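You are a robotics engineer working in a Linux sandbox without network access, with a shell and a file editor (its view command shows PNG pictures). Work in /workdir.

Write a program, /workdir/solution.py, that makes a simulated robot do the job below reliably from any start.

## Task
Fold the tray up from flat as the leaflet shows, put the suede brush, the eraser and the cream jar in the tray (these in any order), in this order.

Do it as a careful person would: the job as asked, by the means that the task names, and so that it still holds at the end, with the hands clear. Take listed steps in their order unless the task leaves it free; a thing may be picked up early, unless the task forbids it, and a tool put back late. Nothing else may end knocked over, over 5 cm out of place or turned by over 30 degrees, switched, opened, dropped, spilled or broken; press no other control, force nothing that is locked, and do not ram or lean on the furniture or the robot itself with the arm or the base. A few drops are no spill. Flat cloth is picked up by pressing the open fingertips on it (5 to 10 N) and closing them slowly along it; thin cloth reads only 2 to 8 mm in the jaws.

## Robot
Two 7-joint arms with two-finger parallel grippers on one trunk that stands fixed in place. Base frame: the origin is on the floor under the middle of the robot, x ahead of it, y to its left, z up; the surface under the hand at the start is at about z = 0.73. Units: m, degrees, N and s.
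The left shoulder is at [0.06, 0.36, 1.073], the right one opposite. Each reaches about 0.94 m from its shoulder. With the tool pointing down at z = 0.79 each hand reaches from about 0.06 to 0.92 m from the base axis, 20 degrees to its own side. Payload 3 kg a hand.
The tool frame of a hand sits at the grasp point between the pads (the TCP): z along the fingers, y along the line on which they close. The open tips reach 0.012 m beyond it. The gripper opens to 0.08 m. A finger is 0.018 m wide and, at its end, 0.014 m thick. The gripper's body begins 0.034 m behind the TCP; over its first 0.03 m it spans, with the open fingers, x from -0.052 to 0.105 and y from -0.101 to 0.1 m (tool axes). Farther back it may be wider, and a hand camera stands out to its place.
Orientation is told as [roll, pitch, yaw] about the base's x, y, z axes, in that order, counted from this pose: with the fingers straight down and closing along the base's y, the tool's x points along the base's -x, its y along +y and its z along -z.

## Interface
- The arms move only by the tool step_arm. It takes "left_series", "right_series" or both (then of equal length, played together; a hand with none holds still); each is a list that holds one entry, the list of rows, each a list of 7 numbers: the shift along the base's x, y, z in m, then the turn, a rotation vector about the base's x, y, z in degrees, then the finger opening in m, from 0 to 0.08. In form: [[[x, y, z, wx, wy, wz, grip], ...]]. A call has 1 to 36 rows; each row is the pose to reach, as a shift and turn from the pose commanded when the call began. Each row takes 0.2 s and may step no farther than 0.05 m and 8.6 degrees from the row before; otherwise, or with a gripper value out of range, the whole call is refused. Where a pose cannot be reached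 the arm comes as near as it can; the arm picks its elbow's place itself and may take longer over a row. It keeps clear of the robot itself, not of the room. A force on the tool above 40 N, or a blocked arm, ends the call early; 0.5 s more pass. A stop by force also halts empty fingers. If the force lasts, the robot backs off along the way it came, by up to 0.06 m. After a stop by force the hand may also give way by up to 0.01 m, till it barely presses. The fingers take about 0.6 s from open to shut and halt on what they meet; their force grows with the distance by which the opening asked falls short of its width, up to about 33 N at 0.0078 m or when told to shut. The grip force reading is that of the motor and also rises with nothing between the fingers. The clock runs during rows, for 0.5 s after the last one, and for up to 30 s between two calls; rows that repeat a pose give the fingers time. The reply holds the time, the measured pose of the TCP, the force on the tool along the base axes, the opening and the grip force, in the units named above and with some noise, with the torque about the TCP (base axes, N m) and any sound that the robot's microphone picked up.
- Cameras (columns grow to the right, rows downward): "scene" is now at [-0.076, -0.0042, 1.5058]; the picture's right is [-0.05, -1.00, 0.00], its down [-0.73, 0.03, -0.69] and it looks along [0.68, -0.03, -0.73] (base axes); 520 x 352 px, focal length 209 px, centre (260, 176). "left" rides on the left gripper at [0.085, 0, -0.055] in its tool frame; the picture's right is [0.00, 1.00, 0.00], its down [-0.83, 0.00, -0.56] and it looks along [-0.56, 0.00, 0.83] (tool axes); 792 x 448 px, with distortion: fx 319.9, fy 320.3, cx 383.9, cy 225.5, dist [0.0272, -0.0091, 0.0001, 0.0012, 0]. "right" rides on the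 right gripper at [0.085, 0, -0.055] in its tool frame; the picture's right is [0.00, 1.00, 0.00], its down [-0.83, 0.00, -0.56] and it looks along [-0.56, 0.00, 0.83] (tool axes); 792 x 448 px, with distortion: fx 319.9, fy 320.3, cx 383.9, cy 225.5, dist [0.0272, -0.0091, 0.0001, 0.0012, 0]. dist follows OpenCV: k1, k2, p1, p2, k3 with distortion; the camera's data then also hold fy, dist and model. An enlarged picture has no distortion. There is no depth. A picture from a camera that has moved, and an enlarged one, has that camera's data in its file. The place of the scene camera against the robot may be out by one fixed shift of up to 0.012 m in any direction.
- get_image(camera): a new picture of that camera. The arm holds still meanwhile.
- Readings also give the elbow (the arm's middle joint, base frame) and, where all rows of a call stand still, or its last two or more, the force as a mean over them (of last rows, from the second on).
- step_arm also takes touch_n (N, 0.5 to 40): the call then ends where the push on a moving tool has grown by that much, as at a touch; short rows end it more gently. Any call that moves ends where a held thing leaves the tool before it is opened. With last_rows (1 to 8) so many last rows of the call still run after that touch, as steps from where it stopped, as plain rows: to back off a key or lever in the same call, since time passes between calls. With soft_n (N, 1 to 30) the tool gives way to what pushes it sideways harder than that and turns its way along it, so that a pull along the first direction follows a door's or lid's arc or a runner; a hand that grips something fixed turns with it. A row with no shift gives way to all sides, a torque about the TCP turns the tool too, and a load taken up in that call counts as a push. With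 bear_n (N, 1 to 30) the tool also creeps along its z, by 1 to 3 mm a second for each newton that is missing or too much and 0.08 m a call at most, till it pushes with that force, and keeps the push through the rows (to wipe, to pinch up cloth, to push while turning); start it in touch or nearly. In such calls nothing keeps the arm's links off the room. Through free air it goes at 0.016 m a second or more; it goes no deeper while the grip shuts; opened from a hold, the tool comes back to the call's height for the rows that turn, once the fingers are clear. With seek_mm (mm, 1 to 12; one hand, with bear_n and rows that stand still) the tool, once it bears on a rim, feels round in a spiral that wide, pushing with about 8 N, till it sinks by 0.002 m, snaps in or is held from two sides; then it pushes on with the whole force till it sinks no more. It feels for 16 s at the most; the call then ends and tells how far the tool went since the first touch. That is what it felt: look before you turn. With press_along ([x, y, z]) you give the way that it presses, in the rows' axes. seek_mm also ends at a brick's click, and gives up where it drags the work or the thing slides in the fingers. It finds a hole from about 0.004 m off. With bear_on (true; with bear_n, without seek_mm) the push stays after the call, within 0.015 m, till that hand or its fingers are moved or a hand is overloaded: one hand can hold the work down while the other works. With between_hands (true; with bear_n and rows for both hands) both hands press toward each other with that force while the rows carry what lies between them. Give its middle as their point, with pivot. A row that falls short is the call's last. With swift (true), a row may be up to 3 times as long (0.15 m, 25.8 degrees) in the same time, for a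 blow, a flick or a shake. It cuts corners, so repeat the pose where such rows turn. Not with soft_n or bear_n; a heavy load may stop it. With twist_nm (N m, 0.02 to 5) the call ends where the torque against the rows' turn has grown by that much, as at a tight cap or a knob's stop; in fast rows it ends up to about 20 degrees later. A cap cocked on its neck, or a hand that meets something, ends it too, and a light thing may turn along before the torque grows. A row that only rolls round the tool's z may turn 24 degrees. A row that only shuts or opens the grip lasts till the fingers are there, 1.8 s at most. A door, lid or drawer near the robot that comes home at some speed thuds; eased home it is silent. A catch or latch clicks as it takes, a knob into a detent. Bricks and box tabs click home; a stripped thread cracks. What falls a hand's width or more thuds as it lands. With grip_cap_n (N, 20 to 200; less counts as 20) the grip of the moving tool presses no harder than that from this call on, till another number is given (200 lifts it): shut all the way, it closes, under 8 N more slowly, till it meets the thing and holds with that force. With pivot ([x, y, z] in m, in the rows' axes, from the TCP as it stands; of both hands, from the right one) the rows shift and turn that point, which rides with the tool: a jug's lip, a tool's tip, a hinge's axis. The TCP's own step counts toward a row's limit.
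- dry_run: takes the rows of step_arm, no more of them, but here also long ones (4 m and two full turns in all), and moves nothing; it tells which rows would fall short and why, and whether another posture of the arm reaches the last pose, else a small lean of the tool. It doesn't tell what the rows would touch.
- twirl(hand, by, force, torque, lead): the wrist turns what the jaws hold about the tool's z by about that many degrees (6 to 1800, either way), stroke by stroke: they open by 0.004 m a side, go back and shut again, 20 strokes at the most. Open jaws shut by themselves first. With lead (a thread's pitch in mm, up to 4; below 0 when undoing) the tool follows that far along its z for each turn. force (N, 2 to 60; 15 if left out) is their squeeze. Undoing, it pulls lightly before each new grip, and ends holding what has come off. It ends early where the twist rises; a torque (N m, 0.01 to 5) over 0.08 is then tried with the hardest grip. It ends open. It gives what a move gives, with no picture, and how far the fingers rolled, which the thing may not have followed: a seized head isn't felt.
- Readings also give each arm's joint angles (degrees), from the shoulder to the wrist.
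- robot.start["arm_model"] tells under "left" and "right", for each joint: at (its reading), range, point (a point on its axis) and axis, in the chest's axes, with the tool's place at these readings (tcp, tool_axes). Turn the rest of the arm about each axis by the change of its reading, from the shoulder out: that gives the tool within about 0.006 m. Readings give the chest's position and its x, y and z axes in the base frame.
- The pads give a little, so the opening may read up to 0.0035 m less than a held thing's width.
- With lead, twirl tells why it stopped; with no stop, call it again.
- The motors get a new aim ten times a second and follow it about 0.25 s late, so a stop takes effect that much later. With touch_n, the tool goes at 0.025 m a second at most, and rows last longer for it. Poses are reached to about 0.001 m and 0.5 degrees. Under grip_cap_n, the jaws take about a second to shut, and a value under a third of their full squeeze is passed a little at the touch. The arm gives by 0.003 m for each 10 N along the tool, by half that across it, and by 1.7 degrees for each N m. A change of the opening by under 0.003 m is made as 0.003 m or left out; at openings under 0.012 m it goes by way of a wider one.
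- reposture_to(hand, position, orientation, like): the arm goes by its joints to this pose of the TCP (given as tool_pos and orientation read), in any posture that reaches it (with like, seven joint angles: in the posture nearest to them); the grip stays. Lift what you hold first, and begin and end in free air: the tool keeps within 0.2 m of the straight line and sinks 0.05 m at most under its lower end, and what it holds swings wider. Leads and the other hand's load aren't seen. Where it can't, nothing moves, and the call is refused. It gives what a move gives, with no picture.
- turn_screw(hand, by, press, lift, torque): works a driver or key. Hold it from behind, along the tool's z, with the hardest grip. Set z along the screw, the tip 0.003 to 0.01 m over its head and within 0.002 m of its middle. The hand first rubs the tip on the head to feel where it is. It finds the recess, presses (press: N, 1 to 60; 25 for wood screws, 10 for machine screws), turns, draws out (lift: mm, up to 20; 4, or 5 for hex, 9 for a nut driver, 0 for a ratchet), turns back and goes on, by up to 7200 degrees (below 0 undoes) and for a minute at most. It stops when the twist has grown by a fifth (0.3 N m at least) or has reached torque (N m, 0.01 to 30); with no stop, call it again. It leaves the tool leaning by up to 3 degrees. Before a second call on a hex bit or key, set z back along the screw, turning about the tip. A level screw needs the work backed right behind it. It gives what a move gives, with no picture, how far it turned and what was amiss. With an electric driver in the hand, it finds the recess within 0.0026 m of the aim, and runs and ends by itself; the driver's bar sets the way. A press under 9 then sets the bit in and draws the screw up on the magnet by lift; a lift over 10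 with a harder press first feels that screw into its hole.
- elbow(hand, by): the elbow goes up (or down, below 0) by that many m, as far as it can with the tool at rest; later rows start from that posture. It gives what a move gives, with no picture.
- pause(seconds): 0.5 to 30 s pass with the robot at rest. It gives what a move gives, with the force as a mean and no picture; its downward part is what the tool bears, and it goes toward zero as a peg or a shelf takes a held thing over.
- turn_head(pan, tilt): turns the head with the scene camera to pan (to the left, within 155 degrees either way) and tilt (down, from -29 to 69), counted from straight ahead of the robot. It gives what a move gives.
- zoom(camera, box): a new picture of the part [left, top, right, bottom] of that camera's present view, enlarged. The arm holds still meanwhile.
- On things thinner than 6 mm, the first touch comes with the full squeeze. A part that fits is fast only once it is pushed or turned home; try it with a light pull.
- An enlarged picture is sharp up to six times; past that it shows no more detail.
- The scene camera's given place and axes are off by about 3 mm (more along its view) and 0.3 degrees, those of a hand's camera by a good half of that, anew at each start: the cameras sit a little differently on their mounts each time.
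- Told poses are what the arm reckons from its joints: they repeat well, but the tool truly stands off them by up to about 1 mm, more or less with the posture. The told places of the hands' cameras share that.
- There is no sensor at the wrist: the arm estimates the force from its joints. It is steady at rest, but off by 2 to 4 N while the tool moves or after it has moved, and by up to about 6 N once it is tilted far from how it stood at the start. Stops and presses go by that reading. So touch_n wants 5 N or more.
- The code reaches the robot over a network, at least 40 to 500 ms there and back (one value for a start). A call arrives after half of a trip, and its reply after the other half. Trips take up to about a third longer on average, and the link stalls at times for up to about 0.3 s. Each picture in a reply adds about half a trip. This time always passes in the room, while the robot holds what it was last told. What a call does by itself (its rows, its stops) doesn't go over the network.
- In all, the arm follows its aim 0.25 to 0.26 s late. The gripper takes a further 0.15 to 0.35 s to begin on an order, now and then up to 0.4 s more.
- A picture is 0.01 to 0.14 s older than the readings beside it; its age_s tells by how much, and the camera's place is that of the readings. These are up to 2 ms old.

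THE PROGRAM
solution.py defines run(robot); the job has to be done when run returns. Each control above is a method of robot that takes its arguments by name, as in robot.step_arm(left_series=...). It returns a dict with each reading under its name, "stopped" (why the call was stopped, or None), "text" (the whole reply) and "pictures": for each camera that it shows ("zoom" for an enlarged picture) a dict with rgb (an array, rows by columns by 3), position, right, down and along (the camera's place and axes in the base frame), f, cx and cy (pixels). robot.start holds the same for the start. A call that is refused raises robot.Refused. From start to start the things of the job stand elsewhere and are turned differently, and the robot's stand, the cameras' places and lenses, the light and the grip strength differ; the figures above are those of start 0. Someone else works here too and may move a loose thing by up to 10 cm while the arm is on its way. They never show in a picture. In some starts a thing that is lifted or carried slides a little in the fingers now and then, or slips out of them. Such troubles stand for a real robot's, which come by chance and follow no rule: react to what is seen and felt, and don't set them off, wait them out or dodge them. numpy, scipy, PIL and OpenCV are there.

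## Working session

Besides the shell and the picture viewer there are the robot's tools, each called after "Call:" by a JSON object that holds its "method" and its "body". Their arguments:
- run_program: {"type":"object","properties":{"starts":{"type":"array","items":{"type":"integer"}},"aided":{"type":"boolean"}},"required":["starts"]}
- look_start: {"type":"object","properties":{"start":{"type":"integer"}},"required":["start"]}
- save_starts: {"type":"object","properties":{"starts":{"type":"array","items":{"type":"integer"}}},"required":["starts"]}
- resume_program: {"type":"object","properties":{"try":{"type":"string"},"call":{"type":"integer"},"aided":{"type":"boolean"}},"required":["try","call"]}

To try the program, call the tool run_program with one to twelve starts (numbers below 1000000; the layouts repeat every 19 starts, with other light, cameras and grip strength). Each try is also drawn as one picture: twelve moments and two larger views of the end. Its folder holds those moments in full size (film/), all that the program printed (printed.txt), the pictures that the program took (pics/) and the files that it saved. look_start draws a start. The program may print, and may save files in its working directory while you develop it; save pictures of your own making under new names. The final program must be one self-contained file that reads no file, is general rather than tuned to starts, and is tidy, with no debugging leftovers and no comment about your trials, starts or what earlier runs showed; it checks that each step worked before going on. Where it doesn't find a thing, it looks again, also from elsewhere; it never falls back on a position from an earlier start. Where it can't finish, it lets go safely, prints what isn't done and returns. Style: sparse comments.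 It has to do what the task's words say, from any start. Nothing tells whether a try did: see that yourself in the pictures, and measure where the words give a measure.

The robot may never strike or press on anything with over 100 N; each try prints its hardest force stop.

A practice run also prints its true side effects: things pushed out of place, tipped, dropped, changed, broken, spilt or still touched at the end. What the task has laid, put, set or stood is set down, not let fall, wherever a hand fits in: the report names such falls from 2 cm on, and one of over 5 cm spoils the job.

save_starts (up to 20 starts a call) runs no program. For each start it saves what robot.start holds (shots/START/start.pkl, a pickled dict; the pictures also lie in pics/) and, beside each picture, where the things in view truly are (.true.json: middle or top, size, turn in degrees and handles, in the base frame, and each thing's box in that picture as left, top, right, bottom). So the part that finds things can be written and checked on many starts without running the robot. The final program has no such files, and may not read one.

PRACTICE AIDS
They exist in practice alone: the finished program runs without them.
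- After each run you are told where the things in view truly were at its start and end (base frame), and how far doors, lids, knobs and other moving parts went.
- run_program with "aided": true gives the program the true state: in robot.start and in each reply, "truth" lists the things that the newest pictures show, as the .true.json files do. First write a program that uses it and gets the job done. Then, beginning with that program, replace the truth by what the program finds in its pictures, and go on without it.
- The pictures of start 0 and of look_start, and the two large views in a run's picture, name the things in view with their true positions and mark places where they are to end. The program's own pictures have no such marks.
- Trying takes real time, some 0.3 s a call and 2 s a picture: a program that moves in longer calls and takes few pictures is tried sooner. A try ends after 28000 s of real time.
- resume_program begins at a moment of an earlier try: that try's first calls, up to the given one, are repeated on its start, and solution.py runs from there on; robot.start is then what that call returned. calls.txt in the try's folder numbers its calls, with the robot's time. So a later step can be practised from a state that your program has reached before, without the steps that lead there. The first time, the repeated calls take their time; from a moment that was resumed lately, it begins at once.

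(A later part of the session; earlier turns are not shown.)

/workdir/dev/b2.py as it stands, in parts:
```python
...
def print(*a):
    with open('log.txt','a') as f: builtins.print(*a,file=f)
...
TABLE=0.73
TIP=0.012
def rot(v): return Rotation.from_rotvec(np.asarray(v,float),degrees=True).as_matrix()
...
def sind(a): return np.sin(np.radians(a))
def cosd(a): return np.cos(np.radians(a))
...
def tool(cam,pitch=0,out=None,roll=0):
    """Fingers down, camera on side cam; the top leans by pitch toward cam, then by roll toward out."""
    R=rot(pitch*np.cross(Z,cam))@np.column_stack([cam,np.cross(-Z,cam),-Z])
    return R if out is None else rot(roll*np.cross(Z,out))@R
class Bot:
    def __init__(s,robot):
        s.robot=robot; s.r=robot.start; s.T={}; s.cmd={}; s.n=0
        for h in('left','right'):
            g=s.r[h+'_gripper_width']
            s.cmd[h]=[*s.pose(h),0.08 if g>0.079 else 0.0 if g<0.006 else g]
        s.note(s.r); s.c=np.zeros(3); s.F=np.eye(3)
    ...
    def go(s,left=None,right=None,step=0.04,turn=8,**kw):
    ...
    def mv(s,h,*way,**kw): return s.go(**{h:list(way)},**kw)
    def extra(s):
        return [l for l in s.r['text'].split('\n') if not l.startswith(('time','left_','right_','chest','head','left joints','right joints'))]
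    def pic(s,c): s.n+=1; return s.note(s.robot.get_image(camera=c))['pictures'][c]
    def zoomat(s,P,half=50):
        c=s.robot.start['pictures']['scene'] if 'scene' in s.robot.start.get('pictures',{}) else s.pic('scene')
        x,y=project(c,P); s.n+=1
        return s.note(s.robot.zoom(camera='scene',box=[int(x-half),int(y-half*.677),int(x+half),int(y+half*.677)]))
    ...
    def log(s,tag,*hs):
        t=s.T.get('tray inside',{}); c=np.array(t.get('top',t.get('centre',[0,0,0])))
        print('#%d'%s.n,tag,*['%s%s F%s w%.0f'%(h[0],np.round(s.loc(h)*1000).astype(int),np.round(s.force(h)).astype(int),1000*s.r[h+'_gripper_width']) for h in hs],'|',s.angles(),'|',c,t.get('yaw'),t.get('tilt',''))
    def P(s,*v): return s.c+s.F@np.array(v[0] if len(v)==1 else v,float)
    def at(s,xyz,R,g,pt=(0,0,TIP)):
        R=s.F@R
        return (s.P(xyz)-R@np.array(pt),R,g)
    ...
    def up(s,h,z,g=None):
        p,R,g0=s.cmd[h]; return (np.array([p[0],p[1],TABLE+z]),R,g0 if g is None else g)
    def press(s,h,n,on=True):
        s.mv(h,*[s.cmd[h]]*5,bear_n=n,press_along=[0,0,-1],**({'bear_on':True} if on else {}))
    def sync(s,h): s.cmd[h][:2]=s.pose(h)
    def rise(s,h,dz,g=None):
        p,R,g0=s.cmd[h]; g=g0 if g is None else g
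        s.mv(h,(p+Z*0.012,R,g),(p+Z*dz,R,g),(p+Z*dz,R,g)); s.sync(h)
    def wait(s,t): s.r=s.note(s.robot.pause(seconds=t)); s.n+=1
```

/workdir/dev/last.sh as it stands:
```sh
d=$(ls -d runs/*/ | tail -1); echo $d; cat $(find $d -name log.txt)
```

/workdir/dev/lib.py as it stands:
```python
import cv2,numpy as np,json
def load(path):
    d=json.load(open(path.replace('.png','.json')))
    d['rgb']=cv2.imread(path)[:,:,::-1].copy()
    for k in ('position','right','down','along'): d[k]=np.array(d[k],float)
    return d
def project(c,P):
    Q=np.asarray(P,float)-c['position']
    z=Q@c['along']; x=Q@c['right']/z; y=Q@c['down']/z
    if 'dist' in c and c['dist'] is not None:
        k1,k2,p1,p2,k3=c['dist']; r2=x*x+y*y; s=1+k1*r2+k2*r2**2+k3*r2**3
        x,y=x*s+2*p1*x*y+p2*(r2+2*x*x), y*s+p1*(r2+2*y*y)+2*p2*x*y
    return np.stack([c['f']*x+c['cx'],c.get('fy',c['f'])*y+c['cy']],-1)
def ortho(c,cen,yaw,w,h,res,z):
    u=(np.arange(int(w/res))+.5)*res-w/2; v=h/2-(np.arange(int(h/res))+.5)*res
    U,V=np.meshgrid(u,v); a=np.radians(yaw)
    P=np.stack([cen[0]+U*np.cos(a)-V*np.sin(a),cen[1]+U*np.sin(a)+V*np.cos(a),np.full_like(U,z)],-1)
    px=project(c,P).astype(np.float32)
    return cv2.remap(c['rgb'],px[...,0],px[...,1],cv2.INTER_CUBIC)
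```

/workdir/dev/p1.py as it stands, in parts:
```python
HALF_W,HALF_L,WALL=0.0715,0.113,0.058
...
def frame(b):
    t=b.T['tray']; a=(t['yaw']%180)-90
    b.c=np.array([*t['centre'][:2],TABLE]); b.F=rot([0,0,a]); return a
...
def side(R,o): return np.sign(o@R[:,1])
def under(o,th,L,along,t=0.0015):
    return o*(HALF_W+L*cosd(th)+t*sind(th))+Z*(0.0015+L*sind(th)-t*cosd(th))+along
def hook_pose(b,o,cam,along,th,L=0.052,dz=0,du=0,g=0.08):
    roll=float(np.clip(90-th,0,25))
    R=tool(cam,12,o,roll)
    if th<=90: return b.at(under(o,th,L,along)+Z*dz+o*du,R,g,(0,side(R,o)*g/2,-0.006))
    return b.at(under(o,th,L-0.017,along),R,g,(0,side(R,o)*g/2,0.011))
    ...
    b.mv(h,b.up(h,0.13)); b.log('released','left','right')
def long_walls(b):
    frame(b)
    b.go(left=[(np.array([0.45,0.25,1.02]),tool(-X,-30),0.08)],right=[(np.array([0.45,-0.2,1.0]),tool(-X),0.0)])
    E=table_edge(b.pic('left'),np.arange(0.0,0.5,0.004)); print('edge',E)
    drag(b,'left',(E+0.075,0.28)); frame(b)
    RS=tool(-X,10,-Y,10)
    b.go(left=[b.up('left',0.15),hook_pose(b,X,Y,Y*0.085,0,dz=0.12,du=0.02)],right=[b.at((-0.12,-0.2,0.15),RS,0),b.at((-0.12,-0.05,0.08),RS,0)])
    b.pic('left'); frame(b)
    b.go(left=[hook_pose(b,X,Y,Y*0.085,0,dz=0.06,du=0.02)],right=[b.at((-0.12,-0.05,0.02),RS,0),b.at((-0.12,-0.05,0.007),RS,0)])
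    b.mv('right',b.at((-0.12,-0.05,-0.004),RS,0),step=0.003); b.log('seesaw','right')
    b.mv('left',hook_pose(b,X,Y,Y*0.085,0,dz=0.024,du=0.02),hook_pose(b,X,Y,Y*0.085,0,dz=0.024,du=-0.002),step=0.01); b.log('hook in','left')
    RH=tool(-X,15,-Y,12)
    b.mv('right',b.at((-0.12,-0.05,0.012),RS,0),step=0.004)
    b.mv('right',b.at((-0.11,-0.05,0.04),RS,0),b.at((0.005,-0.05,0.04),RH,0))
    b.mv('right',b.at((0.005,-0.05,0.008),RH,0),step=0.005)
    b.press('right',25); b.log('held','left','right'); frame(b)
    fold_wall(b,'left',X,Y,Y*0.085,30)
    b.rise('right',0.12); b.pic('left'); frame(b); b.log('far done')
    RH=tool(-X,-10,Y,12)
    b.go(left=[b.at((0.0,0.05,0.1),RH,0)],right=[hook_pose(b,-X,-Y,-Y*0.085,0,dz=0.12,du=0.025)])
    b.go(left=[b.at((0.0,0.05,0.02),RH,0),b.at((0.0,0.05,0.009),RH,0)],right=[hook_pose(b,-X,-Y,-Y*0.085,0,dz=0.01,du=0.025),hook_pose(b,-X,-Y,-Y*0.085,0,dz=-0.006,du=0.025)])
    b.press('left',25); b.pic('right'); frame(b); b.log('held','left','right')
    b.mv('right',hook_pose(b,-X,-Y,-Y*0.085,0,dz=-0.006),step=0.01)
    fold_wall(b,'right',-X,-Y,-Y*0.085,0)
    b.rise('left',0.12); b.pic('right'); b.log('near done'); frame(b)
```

```bash
cd /workdir && cat dev/lay.py | head -40; cat runs/020_start5/log.txt; cat runs/022_start5/log.txt | cut -c1-170; python3 - <<'E'
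import sys; sys.path.insert(0,'dev')
from lib import *
c=load('runs/021_start5/pics/'+sorted(__import__('os').listdir('runs/021_start5/pics'))[7].replace('.json','.png')) if 0 else None
import os; print(sorted(f for f in os.listdir('runs/021_start5/pics') if f.endswith('png')))
E
```

```text
import pickle,json,numpy as np,cv2,sys
sys.path.insert(0,'dev'); from lib import *
def rect(c,s,yaw):
    a=np.radians(yaw); u=np.array([np.cos(a),np.sin(a)]); v=np.array([-u[1],u[0]])
    return np.array([np.array(c[:2])+i*u*s[0]/2+j*v*s[1]/2 for i,j in((1,1),(1,-1),(-1,-1),(-1,1))])
ims=[]
for n in range(19):
    T={}
    for cam in('scene','left','right'):
        for t in json.load(open(f'shots/{n}/pics/000_{cam}.true.json'))['things']: T[t['name']]=t
    c=load(f'shots/{n}/pics/000_scene.png')
    o=ortho(c,(0.6,0.15),-90,1.3,0.8,0.004,0.73)[:,:,::-1].copy()
    xs=np.arange(0.25,0.62,0.002); ys=np.arange(-0.3,0.5,0.005)
    P=np.stack(np.broadcast_arrays(xs[:,None],ys[None],0.73),-1); px=project(c,P).astype(np.float32)
    im=cv2.remap(c['rgb'].astype(np.float32),px[...,0],px[...,1],cv2.INTER_LINEAR)
    w=np.median(im[...,0]-im[...,2],1); g=w[6:]-w[:-6]; E=xs[3+np.argmax(g)]
    B=T.get('small black work board',dict(centre=(0,0),size=(0,0),yaw=0)); r=rect(B['centre'],B['size'],B['yaw']); k=np.argmax(r[:,1])
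    L=T.get('tray leaflet'); lr=rect(L['centre'],L['size'],L['yaw']) if L else np.zeros((1,2))
    it=[T[k_]['centre'][:2] for k_ in('suede brush','eraser','cream jar') if k_ in T]
    print(n,'E %.3f'%E,'tray',T['tray']['centre'][:2],T['tray']['yaw']%180-90,'board left',r[k].round(2),'near',r[np.argmin(r[:,0])].round(2),'leaf',lr[np.argmin(lr[:,0])].round(2),'items',it)
    f=lambda p:(int((0.8-p[1])/0.004),int((1.0-p[0])/0.004))
    o=(255*(o/255.)**0.7).astype(np.uint8)
    cv2.line(o,f((E,0.8)),f((E,-0.5)),(0,255,0),1); cv2.polylines(o,[np.array([f(p) for p in lr])],True,(255,0,0))
    cv2.polylines(o,[np.array([f(p) for p in rect(T['tray']['centre'],(0.474,0.259),T['tray']['yaw'])])],True,(0,0,255))
    cv2.putText(o,str(n),(3,14),0,0.5,(0,255,255),1); ims.append(o)
ims.append(ims[0]*0)
cv2.imwrite('dev/t.png',np.vstack([np.hstack(ims[i:i+5]) for i in range(0,20,5)]))
#2 top60 l[55 81 46] F[ 0 -1 -7] w80 r[  6 -50   5] F[ 0 -6 26] w0 | bw=58.7 fw=-0.7 rbe=1.3 row=0.9 | [0.459 0.201 0.733] -91.0 
#3     rest | bw=28.8 rbe=1.3 row=0.9 | [0.459 0.201 0.733] -91.0 
#4 top60 l[55 80 46] F[ 1 -2 -5] w80 r[  6 -50   5] F[ 0 -4 27] w0 | bw=59.0 rbe=1.3 row=0.9 | [0.459 0.201 0.733] -91.0 
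#4   dwelt | bw=59.0 rbe=1.3 row=0.9 | [0.459 0.201 0.733] -91.0 
#5     rest | bw=32.7 rbe=1.3 row=0.9 | [0.459 0.201 0.733] -91.0 
#6 top90 l[34 80 37] F[3 0 2] w80 r[  6 -51   5] F[ 0 -4 28] w0 | bw=87.7 rbe=1.3 row=0.9 | [0.458 0.202 0.733] -91.0 
#7     rest | bw=42.9 rbe=1.3 row=0.9 | [0.458 0.202 0.733] -91.0 
#8 top90 l[34 81 36] F[ 4 -2  2] w80 r[  7 -51   5] F[ 0 -3 28] w0 | bw=88.7 rbe=1.3 row=0.9 | [0.458 0.202 0.733] -91.0 
#8   dwelt | bw=88.7 rbe=1.3 row=0.9 | [0.458 0.202 0.733] -91.0 
#9     rest | bw=51.1 rbe=1.3 row=0.9 | [0.458 0.202 0.733] -91.0 
#10 top110 l[22 85 35] F[ 4 -1  1] w80 r[  6 -50   6] F[-1 -2 26] w0 | bw=99.9 rbe=1.3 row=0.7 | [0.456 0.203 0.733] -89.0 
#11     rest | bw=53.3 rbe=1.3 row=0.7 | [0.456 0.203 0.733] -89.0 
#12 top110 l[23 85 35] F[ 5 -3  3] w80 r[  6 -51   6] F[-2 -2 27] w0 | bw=101.6 rbe=1.3 | [0.454 0.203 0.733] -88.0 
#12   dwelt | bw=101.7 rbe=1.3 | [0.454 0.203 0.733] -88.0 
#13     rest | bw=59.2 rbe=1.3 | [0.454 0.203 0.733] -88.0 
#14 top135 l[ 9 84 29] F[ 3 -3  6] w80 r[  7 -51   6] F[-2  0 27] w0 | bw=129.7 | [0.453 0.204 0.733] -87.0 
#15     rest | bw=65.5 | [0.453 0.204 0.733] -87.0 
#16 top135 l[ 9 84 28] F[ 4 -4  3] w80 r[  7 -51   6] F[-3 -1 28] w0 | bw=133.9 | [0.453 0.204 0.733] -87.0 
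#16   dwelt | bw=134.0 | [0.453 0.204 0.733] -87.0 
#17     rest | bw=79.4 | [0.453 0.204 0.733] -87.0 
#18 top155 l[ 6 85 23] F[10 -3 14] w80 r[  7 -51   6] F[-2  0 28] w0 | bw=141.0 lbe=-11.1 rbe=-11.1 | [0.453 0.204 0.733] -87.0 
#18   dwelt | bw=145.2 lbe=-24.5 rbe=-24.5 | [0.453 0.204 0.733] -87.0 
#19     rest | bw=85.7 lbe=-9.5 rbe=-9.5 | [0.453 0.204 0.733] -87.0 
#19 later | bw=85.7 lbe=-9.5 rbe=-9.5 | [0.453 0.204 0.733] -87.0 
#2 th0 l[ 0 50  5] F[-8 -2 24] w0 r[-80 -81   1] F[ 3  1 -1] w80 | bw=79.3 fw=1.5 lbe=-0.9 | [0.45  0.271 0.733] -86.0 
#3 th20 l[ 1 50  5] F[-7 -2 23] w0 r[-76 -81  17] F[ 3  1 -6] w80 | bw=79.3 fw=18.8 lbe=-0.9 | [0.451 0.271 0.733] -86.0 
#4 th40 l[ 1 50  5] F[-7 -2 26] w0 r[-69 -81  34] F[ 1  2 -5] w80 | bw=79.3 fw=37.7 lbe=-0.9 | [0.452 0.271 0.733] -86.0 
#5 th55 l[ 2 50  5] F[-5 -2 25] w0 r[-60 -82  43] F[ 0  0 -6] w80 | bw=79.3 fw=50.1 lbe=-0.9 | [0.453 0.271 0.733] -85.0 
#6 th65 l[ 3 50  5] F[-4 -2 24] w0 r[-52 -82  48] F[-1 -1 -3] w80 | bw=79.3 fw=59.2 lbe=-0.9 rbe=-0.9 | [0.454 0.271 0.733] -85.0 
#9 th72 l[ 3 50  4] F[-3 -2 26] w0 r[-47 -81  47] F[-1  0 -2] w80 | bw=79.3 fw=64.7 lbe=-0.9 rbe=-0.9 | [0.455 0.271 0.733] -84.0 
#10 th78 l[ 4 50  4] F[-2 -2 24] w0 r[-42 -81  44] F[-3  0  0] w80 | bw=79.3 fw=69.7 lbe=-0.9 rbe=-0.9 | [0.455 0.271 0.733] -84.0 
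#11 th84 l[ 4 50  4] F[-2 -2 24] w0 r[-37 -80  41] F[-3 -1  1] w80 | bw=79.3 fw=75.6 lbe=-0.9 rbe=-0.9 | [0.455 0.271 0.733] -84.0 
#14 th90 l[ 4 50  4] F[-2 -3 24] w0 r[-33 -80  38] F[-4  1  0] w80 | bw=79.3 fw=81.7 lbe=-0.9 rbe=-0.9 | [0.455 0.271 0.733] -84.0 
#15 th100 l[ 4 50  4] F[-2 -2 24] w0 r[-27 -83  38] F[-3  2  1] w80 | bw=79.3 fw=87.3 lbe=-0.9 rbe=-0.9 | [0.455 0.271 0.733] -84.0 
#16 th110 l[ 4 50  4] F[-2 -2 23] w0 r[-23 -83  37] F[-5  0  4] w80 | bw=79.3 fw=93.0 lbe=-0.9 rbe=-0.9 | [0.455 0.271 0.733] -84.0 
#17 th120 l[ 4 50  5] F[-2 -2 24] w0 r[-17 -83  35] F[-5  1  6] w80 | bw=79.3 fw=102.6 lbe=-0.9 rbe=-0.9 | [0.456 0.271 0.733] -84.0 
['000_left.png', '000_right.png', '000_scene.png', '002_left.png', '016_left.png', '035_left.png', '040_right.png', '051_right.png', '058_right.png', '073_right.png', '082_left.png', '097_left.png']
```

```bash
cd /workdir && python3 dev/lay.py; python3 - <<'E'
import sys; sys.path.insert(0,'dev')
from lib import *
c=load('runs/021_start5/pics/002_left.png')
o=ortho(c,(0.503,0.199),-93,0.52,0.3,0.0005,0.733)
a=cv2.imread('runs/021_start5/pics/040_right.png')
o=(255*(o[:,:,::-1]/255.)**0.8).astype(np.uint8)
W=np.zeros((600+448,1040,3),np.uint8); W[:600]=o; W[600:,:792]=a
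cv2.imwrite('dev/t.png',W)
E
```

```text
0 E 0.398 tray [0.679, 0.26] -28.0 board left [ 0.66 -0.03] near [ 0.5  -0.29] leaf [0. 0.] items [[0.69, -0.142], [0.649, -0.211], [0.605, -0.285]]
1 E 0.364 tray [0.545, 0.108] 20.0 board left [ 0.52 -0.19] near [ 0.42 -0.33] leaf [ 0.73 -0.11] items [[0.53, -0.305], [0.596, -0.35], [0.668, -0.399]]
2 E 0.400 tray [0.627, 0.017] 25.0 board left [ 0.61 -0.21] near [ 0.54 -0.36] leaf [0.83 0.31] items [[0.782, -0.371], [0.708, -0.34], [0.628, -0.306]]
3 E 0.322 tray [0.501, 0.121] 11.0 board left [ 0.74 -0.08] near [ 0.45 -0.13] leaf [0.68 0.39] items [[0.686, -0.174], [0.608, -0.189], [0.522, -0.206]]
4 E 0.318 tray [0.501, 0.215] -12.0 board left [ 0.46 -0.13] near [ 0.41 -0.29] leaf [0.65 0.33] items [[0.506, -0.241], [0.581, -0.268], [0.663, -0.298]]
5 E 0.368 tray [0.503, 0.199] -3.0 board left [ 0.62 -0.04] near [ 0.46 -0.1 ] leaf [0.74 0.32] items [[0.565, -0.139], [0.591, -0.215], [0.619, -0.297]]
6 E 0.418 tray [0.562, 0.184] 17.0 board left [ 0.68 -0.1 ] near [ 0.52 -0.13] leaf [0. 0.] items [[0.646, -0.334], [0.629, -0.256], [0.612, -0.17]]
7 E 0.426 tray [0.608, 0.271] 7.0 board left [0.63 0.02] near [ 0.61 -0.28] leaf [0. 0.] items [[0.7, -0.212], [0.705, -0.132], [0.711, -0.045]]
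8 E 0.372 tray [0.545, 0.174] 10.0 board left [ 0.71 -0.06] near [ 0.5  -0.27] leaf [0.7  0.44] items [[0.72, -0.169], [0.664, -0.226], [0.604, -0.289]]
9 E 0.424 tray [0.641, 0.23] 7.0 board left [ 0.59 -0.05] near [ 0.55 -0.21] leaf [0.79 0.05] items [[0.788, -0.181], [0.71, -0.163], [0.626, -0.142]]
10 E 0.376 tray [0.587, 0.214] -11.0 board left [ 0.5  -0.17] near [ 0.48 -0.34] leaf [ 0.73 -0.07] items [[0.711, -0.287], [0.632, -0.275], [0.546, -0.262]]
11 E 0.476 tray [0.686, 0.22] 1.0 board left [ 0.78 -0.05] near [ 0.63 -0.31] leaf [0. 0.] items [[0.738, -0.285], [0.778, -0.215], [0.821, -0.139]]
12 E 0.420 tray [0.606, 0.148] -13.0 board left [0. 0.] near [0. 0.] leaf [0.78 0.06] items [[0.728, -0.128], [0.734, -0.208], [0.741, -0.294]]
13 E 0.366 tray [0.579, 0.316] -8.0 board left [0.53 0.  ] near [ 0.41 -0.12] leaf [0.73 0.06] items [[0.637, -0.214], [0.579, -0.159], [0.516, -0.099]]
14 E 0.422 tray [0.653, 0.08] -18.0 board left [ 0.6 -0.2] near [ 0.54 -0.49] leaf [0. 0.] items [[0.643, -0.435], [0.658, -0.357], [0.675, -0.271]]
15 E 0.470 tray [0.606, 0.078] 11.0 board left [ 0.77 -0.2 ] near [ 0.48 -0.28] leaf [0. 0.] items [[0.721, -0.301], [0.644, -0.323], [0.561, -0.348]]
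16 E 0.310 tray [0.478, 0.228] 22.0 board left [0. 0.] near [0. 0.] leaf [0. 0.] items [[0.558, -0.16], [0.631, -0.193], [0.711, -0.228]]
17 E 0.430 tray [0.691, 0.164] 0.0 board left [0. 0.] near [0. 0.] leaf [0. 0.] items [[0.709, -0.263], [0.781, -0.299], [0.859, -0.337]]
18 E 0.412 tray [0.627, 0.31] -19.0 board left [ 0.63 -0.01] near [ 0.57 -0.17] leaf [0. 0.] items [[0.667, -0.118], [0.741, -0.148], [0.821, -0.181]]
```

View /workdir/dev/t.png

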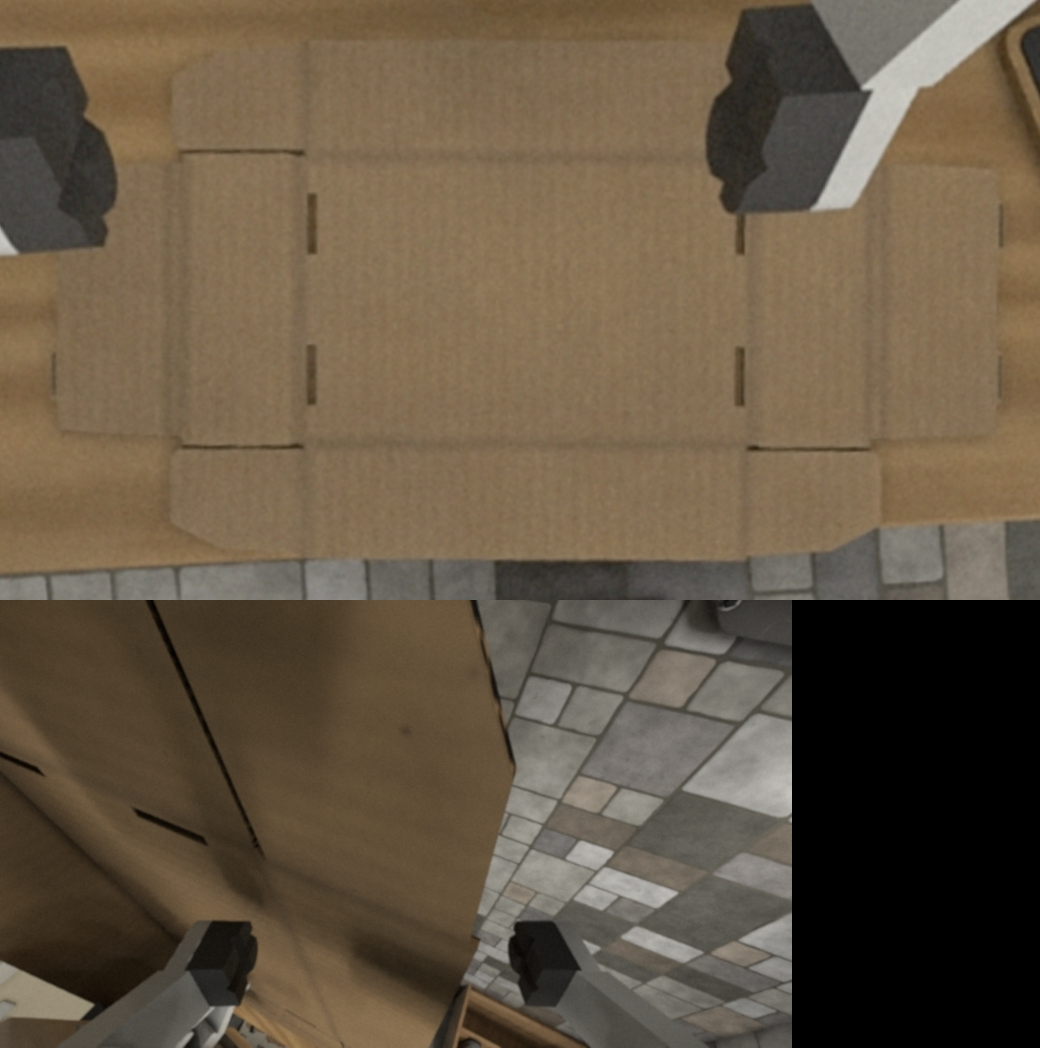

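```bash
cd /workdir && python3 - <<'E'
s=open('dev/p1.py').read()
a=s.index('def hook_pose'); b=s.index('def long_walls')
s=s[:a]+'''def hook_pose(b,o,cam,along,th,dz=0,du=0,g=0.08):
    roll=float(np.clip(90-th,0,25))
    R=tool(cam,12,o,roll)
    if th<=65: return b.at(under(o,th,0.052,along)+Z*dz+o*du,R,g,(0,side(R,o)*g/2,-0.006))
    r=np.interp(th,[65,75,90,150],[0.035,0.047,0.046,0.034])
    return b.at(under(o,th,r,along),R,g,(0,side(R,o)*g/2,0.011))
def fold_wall(b,h,o,cam,along,th0,top=150):
    for a,c in((th0,60),(62,90),(92,120),(122,top)):
        b.mv(h,*[hook_pose(b,o,cam,along,t) for t in np.arange(a,c+.1,2)],step=0.008); b.log('th%d'%c,'left','right')
        if b.r['stopped']: raise SystemExit
    b.wait(6); b.log('top','left','right')
    b.mv(h,*[hook_pose(b,o,cam,along,t) for t in (135,120,105,90,75)],step=0.01)
    b.mv(h,b.up(h,0.13)); b.log('released','left','right')
'''+s[b:]
open('dev/p1.py','w').write(s)
E
cat > dev/x1.py <<'E'
def run(robot):
    b=Bot(robot); b.pic('right'); frame(b); b.sync('right')
    b.rise('left',0.015); b.mv('left',b.at((0.0,0.05,0.009),tool(-X,-10,Y,12),0),step=0.005); b.press('left',16); b.log('held','left','right'); frame(b)
    fold_wall(b,'right',-X,-Y,-Y*0.085,0)
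    b.rise('left',0.12); b.pic('right'); b.log('near done'); frame(b)
E
cat dev/b2.py dev/p1.py dev/p2.py dev/x1.py > solution.py
```

```text
(no output)
```

Call:
{"method": "resume_program", "body": {"try": "021_start5", "call": 31, "aided": true}}

```text
start 5: the program ran to its end; ended at 102 s after 13 calls; force stops 0; side effects: none; picture: runs/023_start5/film.png
truly, at the start (base frame, m): tray middle [0.503, 0.199, 0.731], turned -93.0 degrees; suede brush middle [0.565, -0.139, 0.755], turned -157.0 degrees; tray inside top [0.507, 0.198, 0.733], turned -93.0 degrees; eraser middle [0.591, -0.215, 0.75], turned -168.0 degrees; cream jar middle [0.619, -0.297, 0.76], turned -161.0 degrees; small black work board middle [0.589, -0.21, 0.735], turned -161.0 degrees; tray left back ear middle [0.61, 0.335, 0.731], turned to 0.0 degrees (shut 90.0, open 0.0); tray back wall middle [0.603, 0.193, 0.731], turned to 0.0 degrees (shut 90.0, open 0.0); tray left outer wall middle [0.511, 0.341, 0.731], turned to 0.0 degrees (shut 90.0, open 0.0); tray left wall top middle [0.513, 0.373, 0.731], turned to 0.0 degrees (shut 90.0, open 0.0); tray left inner wall middle [0.515, 0.405, 0.731], turned to 0.0 degrees (shut 90.0, open 0.0); tray left front ear middle [0.412, 0.346, 0.731], turned to 0.0 degrees (shut 90.0, open 0.0); tray leaflet middle [0.853, 0.121, 0.863], turned -86.0 degrees; tray front wall middle [0.402, 0.204, 0.731], turned to 0.0 degrees (shut 90.0, open 0.0); tray right back ear middle [0.594, 0.051, 0.731], turned to 0.0 degrees (shut 90.0, open 0.0); tray right outer wall middle [0.495, 0.056, 0.731], turned to 0.0 degrees (shut 90.0, open 0.0)
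truly, at the end (base frame, m): tray middle [0.451, 0.272, 0.731], turned -83.0 degrees; suede brush middle [0.565, -0.139, 0.755], turned -157.0 degrees; tray inside top [0.455, 0.272, 0.733], turned -83.0 degrees; eraser middle [0.591, -0.215, 0.75], turned -168.0 degrees; cream jar middle [0.619, -0.297, 0.76], turned -161.0 degrees; tray right front ear middle [0.392, 0.121, 0.759], turned to 0.0 degrees (shut 90.0, open 0.0); tray front wall middle [0.374, 0.262, 0.76], turned to 77.8 degrees (shut 90.0, open 0.0); tray back wall middle [0.527, 0.281, 0.76], turned to 79.2 degrees (shut 90.0, open 0.0); tray right outer wall middle [0.469, 0.13, 0.732], turned to 0.0 degrees (shut 90.0, open 0.0); tray left back ear middle [0.51, 0.422, 0.759], turned to -0.9 degrees (shut 90.0, open 0.0); tray left front ear middle [0.356, 0.403, 0.759], turned to -0.2 degrees (shut 90.0, open 0.0); tray left outer wall middle [0.433, 0.413, 0.732], turned to 0.2 degrees (shut 90.0, open 0.0); tray left wall top middle [0.429, 0.445, 0.732], turned to -0.0 degrees (shut 90.0, open 0.0); tray right back ear middle [0.545, 0.14, 0.759], turned to -0.9 degrees (shut 90.0, open 0.0); tray left inner wall middle [0.425, 0.477, 0.732], turned to -0.0 degrees (shut 90.0, open 0.0); tray leaflet middle [0.853, 0.121, 0.863], turned -86.0 degrees
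truly, parts that move: tray left back ear turns from 90 (shut) to 0 (open) degrees: 0 at the start, -0.9 to 0 on the way, -0.9 at the end; tray back wall turns from 90 (shut) to 0 (open) degrees: 0 at the start, 0 to 79.3 on the way, 79.2 at the end; tray left outer wall turns from 90 (shut) to 0 (open) degrees: 0 at the start, 0 to 1.1 on the way, 0.2 at the end; tray left wall top turns from 90 (shut) to 0 (open) degrees: 0 at the start, 0 to 0 on the way, -0 at the end; tray left inner wall turns from 90 (shut) to 0 (open) degrees: 0 at the start, 0 to 0 on the way, -0 at the end; tray left front ear turns from 90 (shut) to 0 (open) degrees: 0 at the start, -0.2 to 0 on the way, -0.2 at the end; tray front wall turns from 90 (shut) to 0 (open) degrees: 0 at the start, -0.2 to 133.3 on the way, 77.8 at the end; tray right back ear turns from 90 (shut) to 0 (open) degrees: 0 at the start, -0.9 to 0 on the way, -0.9 at the end
```

```bash
cd /workdir && sh dev/last.sh
```

```text
runs/023_start5/
#4 held l[ 0 50  5] F[-7 -2 16] w0 r[-80 -81  -5] F[2 2 2] w80 | bw=79.3 lbe=-0.9 rbe=-0.9 | [0.45  0.271 0.733] -86.0 
#5 th60 l[ 3 50  6] F[-1 -1 16] w0 r[-56 -82  45] F[ 0  0 -4] w80 | bw=79.3 fw=51.5 lbe=-0.9 low=1.1 rbe=-0.9 | [0.454 0.272 0.735] -85.0 
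#6 th90 l[ 5 50  5] F[ 1 -3 16] w0 r[-35 -83  49] F[-4  0  1] w80 | bw=79.2 fw=77.1 lbe=-0.9 low=0.8 rbe=-0.9 | [0.457 0.272 0.733] -83.0 
#7 th120 l[ 5 50  5] F[ 2 -4 16] w0 r[-14 -83  39] F[-3 -1  4] w80 | bw=79.2 fw=100.9 lbe=-0.9 low=0.8 rbe=-0.9 | [0.457 0.272 0.733] -83.0 
#8 th150 l[ 5 50  5] F[ 1 -3 16] w0 r[ -2 -83  24] F[-2 -1  8] w80 | bw=79.2 fw=132.3 lbe=-0.9 rbe=-0.9 | [0.457 0.272 0.733] -83.0 
#9 top l[ 4 50  5] F[ 2 -3 16] w0 r[ -2 -83  24] F[-1 -1  7] w80 | bw=79.2 fw=133.3 lbe=-0.9 rbe=-0.9 | [0.457 0.272 0.733] -83.0 
#11 released l[ 4 50  5] F[ 1 -2 16] w0 r[-47 -85 119] F[2 2 0] w80 | bw=79.2 fw=77.8 lbe=-0.9 rbe=-0.9 | [0.457 0.272 0.733] -83.0 
#13 near done | bw=79.2 fw=77.8 lbe=-0.9 rbe=-0.9 | [0.455 0.272 0.733] -83.0 
```

```bash
cd /workdir && tail -3 runs/023_start5/calls.txt; cat > dev/p2.py <<'E'
EAR_Y=0.110
def chk(b):
    if b.r['stopped']: print('ABORT'); raise SystemExit
def pinch(b,h,sy,lean=5):
    R=tool(-sy*Y,15,-X,lean); x=-HALF_W-0.038*sind(lean)
    other='left' if h=='right' else 'right'
    b.go(**{h:[b.up(h,0.14),b.at((x,-sy*0.06,0.1),R,0.05)],other:[b.up(other,0.14),b.at((0.0,sy*0.17,0.14),tool(sy*Y,0),0.08)]})
    b.mv(h,b.at((x,-sy*0.06,0.036),R,0.05),step=0.02); chk(b)
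    b.mv(h,(None,None,0.0),(None,None,0.0)); b.log('pinched',h)
def carry(b,h,goal,yaw=0,lift=0.004):
    p,R,g=b.cmd[h]; T=rot([0,0,yaw])@b.F.T; q=np.array([*goal,TABLE])+T@(p-b.c)
    b.mv(h,(p+Z*lift,R,g),(q+Z*lift,T@R,g),(q,T@R,g),step=0.01,turn=2); chk(b); frame(b); b.log('carried',h)
def ear_pose(b,sx,sy,phi,gap=0,z=0.036,lean=7):
    o=sx*X; R=tool(sy*Y,12,o,lean); s=side(R,o)
    H=np.array([sx*(HALF_W+z*sind(lean)),sy*EAR_Y,z])
    d=np.array([-sx*sind(phi),sy*cosd(phi),0]); n=np.array([sx*cosd(phi),sy*sind(phi),0])
    r=0.052 if phi<=90 else 0.0375
    c=H+r*d+n*(0.0015+gap)
    g=0.07 if phi<=130 else abs(H[0])+0.0015-abs(c[0])+(0.01 if phi<145 else 0)
    return b.at(c,R,g,(-0.009,-s*(g/2+(0.0145 if phi<=90 else 0)),0.011))
def ear(b,h,sx,sy,top=152):
    p,R,g=ear_pose(b,sx,sy,0,0.015)
    b.mv(h,b.up(h,0.11),(p+Z*0.05,R,g),(p,R,g)); chk(b)
    for ts in((0,20,40,60,75,90),(105,120,130),(140,top,top,top)):
        b.mv(h,*[ear_pose(b,sx,sy,t) for t in ts],step=0.01); b.log('ear%d'%ts[-1],h); chk(b)
    b.wait(8); b.log('  dwelt',h)
    b.mv(h,*[ear_pose(b,sx,sy,t) for t in (140,130,130,110,90,75)],step=0.015)
    b.mv(h,b.up(h,0.11)); b.log('  rel','left','right')
def ears(b):
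    pinch(b,'left',-1); frame(b)
    carry(b,'left',(0.48,0.28)); b.press('left',8); b.pic('right'); frame(b)
    for sx in(1,-1): ear(b,'right',sx,-1); frame(b)
    b.pic('right')
    b.mv('left',(None,None,0.04),(None,None,0.04)); b.rise('left',0.08); frame(b)
    pinch(b,'right',1); b.press('right',8); b.pic('left'); frame(b)
    for sx in(1,-1): ear(b,'left',sx,1); frame(b)
    b.pic('left'); b.log('ears done')
E
cat > dev/x1.py <<'E'
def run(robot):
    b=Bot(robot); b.wait(0.5); b.sync('left'); b.sync('right'); b.pic('scene'); frame(b)
    ears(b)
E
python3 - <<'E'
s=open('/workdir/dev/b2.py').read()
s=s.replace("""        s.robot=robot; s.r=robot.start; s.T={}; s.cmd={}; s.n=0
""","""        s.robot=robot; s.r=robot.start; s.T={}; s.cmd={}; s.n=0
        if 'left_tool_pos' not in s.r: s.r=robot.pause(seconds=0.5)
""")
open('/workdir/dev/b2.py','w').write(s)
E
cat dev/b2.py dev/p1.py dev/p2.py dev/x1.py > solution.py
```

```text
42 99.5 s step_arm
43 101.3 s step_arm
44 101.5 s get_image
```

Call:
{"method": "resume_program", "body": {"try": "023_start5", "call": 43, "aided": true}}

```text
start 5: the program ran to its end; ended at 210 s after 45 calls; force stops 0; side effects: care tray front is still touched; picture: runs/024_start5/film.png
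truly, at the start (base frame, m): tray middle [0.503, 0.199, 0.731], turned -93.0 degrees; suede brush middle [0.565, -0.139, 0.755], turned -157.0 degrees; tray inside top [0.507, 0.198, 0.733], turned -93.0 degrees; eraser middle [0.591, -0.215, 0.75], turned -168.0 degrees; cream jar middle [0.619, -0.297, 0.76], turned -161.0 degrees; small black work board middle [0.589, -0.21, 0.735], turned -161.0 degrees; tray left back ear middle [0.61, 0.335, 0.731], turned to 0.0 degrees (shut 90.0, open 0.0); tray back wall middle [0.603, 0.193, 0.731], turned to 0.0 degrees (shut 90.0, open 0.0); tray left outer wall middle [0.511, 0.341, 0.731], turned to 0.0 degrees (shut 90.0, open 0.0); tray left wall top middle [0.513, 0.373, 0.731], turned to 0.0 degrees (shut 90.0, open 0.0); tray left inner wall middle [0.515, 0.405, 0.731], turned to 0.0 degrees (shut 90.0, open 0.0); tray left front ear middle [0.412, 0.346, 0.731], turned to 0.0 degrees (shut 90.0, open 0.0); tray leaflet middle [0.853, 0.121, 0.863], turned -86.0 degrees; tray front wall middle [0.402, 0.204, 0.731], turned to 0.0 degrees (shut 90.0, open 0.0); tray right back ear middle [0.594, 0.051, 0.731], turned to 0.0 degrees (shut 90.0, open 0.0); tray right outer wall middle [0.495, 0.056, 0.731], turned to 0.0 degrees (shut 90.0, open 0.0)
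truly, at the end (base frame, m): tray middle [0.481, 0.28, 0.732], turned -90.0 degrees; suede brush middle [0.565, -0.139, 0.755], turned -157.0 degrees; tray inside top [0.485, 0.28, 0.733], turned -90.0 degrees; eraser middle [0.591, -0.215, 0.75], turned -168.0 degrees; cream jar middle [0.619, -0.297, 0.76], turned -161.0 degrees; tray right front ear middle [0.438, 0.171, 0.762], turned to 91.8 degrees (shut 90.0, open 0.0); tray front wall middle [0.407, 0.28, 0.761], turned to 84.9 degrees (shut 90.0, open 0.0); tray left front ear middle [0.439, 0.389, 0.762], turned to 91.4 degrees (shut 90.0, open 0.0); tray right outer wall middle [0.48, 0.137, 0.732], turned to 0.0 degrees (shut 90.0, open 0.0); tray right back ear middle [0.527, 0.17, 0.766], turned to 90.4 degrees (shut 90.0, open 0.0); tray left outer wall middle [0.481, 0.422, 0.732], turned to 0.0 degrees (shut 90.0, open 0.0); tray left wall top middle [0.481, 0.455, 0.732], turned to -0.0 degrees (shut 90.0, open 0.0); tray right wall top middle [0.48, 0.105, 0.732], turned to 0.0 degrees (shut 90.0, open 0.0); tray left back ear middle [0.528, 0.39, 0.766], turned to 90.3 degrees (shut 90.0, open 0.0); tray left inner wall middle [0.481, 0.487, 0.732], turned to -0.0 degrees (shut 90.0, open 0.0); tray back wall middle [0.559, 0.28, 0.76], turned to 75.7 degrees (shut 90.0, open 0.0)
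truly, parts that move: tray left back ear turns from 90 (shut) to 0 (open) degrees: 0 at the start, -0.9 to 151.9 on the way, 90.3 at the end; tray back wall turns from 90 (shut) to 0 (open) degrees: 0 at the start, 0 to 83.5 on the way, 75.7 at the end; tray left outer wall turns from 90 (shut) to 0 (open) degrees: 0 at the start, 0 to 1.1 on the way, 0 at the end; tray left wall top turns from 90 (shut) to 0 (open) degrees: 0 at the start, 0 to 0 on the way, -0 at the end; tray left inner wall turns from 90 (shut) to 0 (open) degrees: 0 at the start, 0 to 0 on the way, -0 at the end; tray left front ear turns from 90 (shut) to 0 (open) degrees: 0 at the start, -0.2 to 154.1 on the way, 91.4 at the end; tray front wall turns from 90 (shut) to 0 (open) degrees: 0 at the start, -0.2 to 133.3 on the way, 84.9 at the end; tray right back ear turns from 90 (shut) to 0 (open) degrees: 0 at the start, -0.9 to 152.3 on the way, 90.4 at the end
```

```bash
cd /workdir && sh dev/last.sh
```

```text
runs/024_start5/
#5 pinched l[-74  60  36] F[-3 -1 -2] w3 | bw=78.9 fw=85.0 lbe=-0.9 rbe=-0.9 | [0.456 0.273 0.733] -83.0 
#6 carried l[-75  59  37] F[-1 -2  2] w3 | bw=78.9 fw=84.6 lbe=-0.9 rbe=-0.9 | [0.484 0.281 0.733] -90.0 
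#10 ear90 r[  73 -120   27] F[ 0 -1 -1] w70 | bw=79.9 fw=85.0 lbe=-0.9 rbe=90.6 | [0.484 0.281 0.733] -90.0 
#11 ear130 r[ 80 -96  28] F[ 0 -2  0] w70 | bw=75.5 fw=84.9 lbe=-0.9 rbe=125.6 | [0.484 0.281 0.733] -89.0 
#12 ear152 r[ 67 -86  32] F[ 1 -2  0] w20 | bw=83.5 fw=84.9 lbe=-0.9 rbe=152.3 | [0.484 0.281 0.733] -90.0 
#13   dwelt r[ 67 -86  32] F[ 0 -2  0] w20 | bw=83.4 fw=84.9 lbe=-0.9 rbe=152.3 | [0.484 0.281 0.733] -90.0 
#15   rel l[-75  59  37] F[-2 -2  7] w3 r[  75 -133   99] F[ 0  0 -2] w70 | bw=77.0 fw=84.9 lbe=-0.9 rbe=90.6 | [0.484 0.281 0.733] -90.0 
#17 ear90 r[ -72 -120   27] F[ 1 -1  0] w70 | bw=77.0 fw=84.8 lbe=-0.9 rbe=90.6 rfe=89.4 | [0.485 0.281 0.733] -89.0 
#18 ear130 r[-81 -95  29] F[2 1 1] w70 | bw=77.0 fw=84.8 lbe=-0.9 rbe=90.6 rfe=133.0 | [0.484 0.281 0.733] -90.0 
#19 ear152 r[-67 -86  32] F[3 1 0] w21 | bw=77.0 fw=84.8 lbe=-0.9 rbe=90.6 rfe=154.0 | [0.484 0.281 0.733] -90.0 
#20   dwelt r[-67 -86  32] F[3 1 0] w21 | bw=77.0 fw=84.8 lbe=-0.9 rbe=90.6 rfe=154.1 | [0.484 0.281 0.733] -90.0 
#22   rel l[-75  59  37] F[-2 -1  8] w3 r[ -75 -133   98] F[2 0 0] w70 | bw=77.0 fw=84.9 lbe=-0.9 rbe=90.6 rfe=91.9 | [0.484 0.281 0.733] -90.0 
#28 pinched r[-75 -59  36] F[2 1 1] w3 | bw=77.0 fw=85.0 lbe=-0.9 rbe=90.4 rfe=91.8 | [0.484 0.28  0.733] -90.0 
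#32 ear90 l[ 72 120  28] F[-2  0 -1] w69 | bw=79.9 fw=84.9 lbe=91.2 rbe=90.4 rfe=91.8 | [0.484 0.28  0.733] -90.0 
#33 ear130 l[81 96 29] F[-3  1 -2] w69 | bw=75.7 fw=84.9 lbe=126.9 rbe=90.4 rfe=91.8 | [0.484 0.28  0.733] -90.0 
#34 ear152 l[67 86 32] F[-2  2  0] w21 | bw=82.9 fw=85.0 lbe=151.9 rbe=90.4 rfe=91.8 | [0.484 0.28  0.733] -90.0 
#35   dwelt l[67 86 32] F[-2  2  0] w21 | bw=82.9 fw=84.9 lbe=151.9 rbe=90.4 rfe=91.8 | [0.484 0.28  0.733] -90.0 
#37   rel l[ 74 133  98] F[-2  0 -2] w70 r[-74 -58  36] F[2 1 8] w3 | bw=75.7 fw=84.9 lbe=90.3 rbe=90.4 rfe=91.8 | [0.484 0.28  0.733] -90.0 
#39 ear90 l[-72 120  27] F[-2  3 -3] w70 | bw=75.7 fw=85.0 lbe=90.3 lfe=91.4 rbe=90.4 rfe=91.8 | [0.485 0.279 0.733] -90.0 
#40 ear130 l[-80  95  29] F[-1  1 -1] w70 | bw=75.7 fw=84.9 lbe=90.3 lfe=132.8 rbe=90.4 rfe=91.8 | [0.485 0.279 0.733] -90.0 
#41 ear152 l[-66  86  32] F[-2  0 -2] w20 | bw=75.7 fw=84.9 lbe=90.3 lfe=154.0 rbe=90.4 rfe=91.8 | [0.484 0.28  0.733] -90.0 
#42   dwelt l[-66  86  32] F[-2  0 -2] w20 | bw=75.7 fw=84.9 lbe=90.3 lfe=154.1 rbe=90.4 rfe=91.8 | [0.485 0.28  0.733] -90.0 
#44   rel l[-75 133  98] F[-2 -2 -3] w70 r[-74 -58  36] F[1 1 7] w3 | bw=75.7 fw=85.0 lbe=90.3 lfe=91.4 rbe=90.4 rfe=91.8 | [0.485 0.28  0.733] -90.0 
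#45 ears done | bw=75.7 fw=84.9 lbe=90.3 lfe=91.4 rbe=90.4 rfe=91.8 | [0.485 0.28  0.733] -90.0 
```

```bash
cd /workdir
cat > dev/p3.py <<'E'
def flap(sy,t1,t2,r):
    e=lambda a:np.array([0,sy*cosd(a),sind(a)])
    n=e(t1+t2-90)
    return np.array([0,sy*HALF_L,0.0015])+0.0585*e(t1)+0.007*e(t1+t2/2)+r*e(t1+t2)+0.0015*n,n
def tip_on(b,c,n,R,g,s):
    return b.at(c+n*0.007*abs(n@R[:,1]),R,g,(0,s*(g/2+0.007),TIP))
def curl_pose(b,sy,a,dz=0,du=0):
    o=sy*Y; R=tool(-X,0,o,np.interp(a,[110,170],[25,12])); s=side(R,o); g=np.interp(a,[100,170],[0.07,0.02])
    t1=min(a/2,90)
    if a<=65: return b.at(flap(sy,t1,a-t1,0.0505)[0]+Z*dz+o*du,R,g,(0,s*g/2,-0.006))
    return tip_on(b,*flap(sy,t1,a-t1,np.interp(a,[65,90,150],[0.033,0.04,0.043])),R,g,s)
def roll_pose(b,sy,a,du=0):
    o=sy*Y; R=tool(-X,0,o,np.interp(a,[200,255],[20,0])); s=side(R,o)
    t1=min(a/2,90); c,n=flap(sy,t1,a-t1,np.interp(a,[180,260],[0.045,0.038]))
    p,_,_=tip_on(b,c+o*du,n,R,0,-s)
    u=sy*(b.F.T@(p-b.c)+R[:,2]*TIP)[1]
    g=min(0.07,(HALF_L+0.0015+np.interp(a,[170,200],[0.02,0.0])-u)/abs(R[1,1]))
    return tip_on(b,c+o*du,n,R,g,-s)
def end_wall(b,h,sy):
    k='left' if h=='right' else 'right'
    b.pic('scene'); frame(b)
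    b.mv(h,b.up(h,0.15),curl_pose(b,sy,0,0.1,0.02),curl_pose(b,sy,0,0.024,0.02)); chk(b); b.pic(h)
    b.rise(k,0.0121) if 0 else None
    p,R,g=b.cmd[k]; piv=b.P(0,-sy*HALF_L,0); T=rot(7*sy*(b.F@X))
    b.mv(k,(piv+T@(p-piv)+Z*0.003,T@R,g),step=0.004,turn=1); b.log('tilted',k); b.zoomat(b.P(0,sy*0.12,0.04),45)
    b.mv(h,curl_pose(b,sy,0,0.024,-0.002),step=0.008); chk(b)
    b.mv(k,(p+Z*0.002,R,g),step=0.004,turn=1); b.press(k,8); b.log('hooked','left','right'); frame(b)
    for a0,a1 in((20,65),(70,110),(115,150),(155,190)):
        b.mv(h,*[curl_pose(b,sy,a) for a in np.arange(a0,a1+1,5)],step=0.008); b.log('curl%d'%a1,h); chk(b)
    b.zoomat(b.P(0,sy*0.12,0.04),45); b.wait(4)
    b.mv(h,*[curl_pose(b,sy,a) for a in np.arange(180,89,-15)],step=0.02); b.mv(h,b.up(h,0.15)); b.log('curled',h); frame(b)
    p,R,g=roll_pose(b,sy,95,0.01)
    b.mv(h,(p+Z*0.06,R,g),(p,R,g)); chk(b); b.log('behind',h); b.zoomat(b.P(0,sy*0.12,0.04),45)
    for a0,a1 in((95,150),(155,180),(185,210),(215,240),(245,270)):
        b.mv(h,*[roll_pose(b,sy,a) for a in np.arange(a0,a1+1,2.5)],step=0.008); b.log('roll%d'%a1,h); chk(b)
        if a1 in(180,240): b.zoomat(b.P(0,sy*0.12,0.04),45)
    b.mv(h,(None,None,0.007),(None,None,0.007)); b.log('squeezed',h); print(b.extra())
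    b.mv(h,(None,None,0.03),(None,None,0.03)); b.mv(h,b.up(h,0.15)); b.log('end done',h); b.pic(h)
E
cat > dev/x1.py <<'E'
def run(robot):
    b=Bot(robot); b.cmd['right'][2]=0
    end_wall(b,'left',1)
E
cat dev/b2.py dev/p1.py dev/p2.py dev/p3.py dev/x1.py > solution.py; tail -2 runs/024_start5/calls.txt
```

```text
87 209.1 s step_arm
88 209.4 s get_image
```

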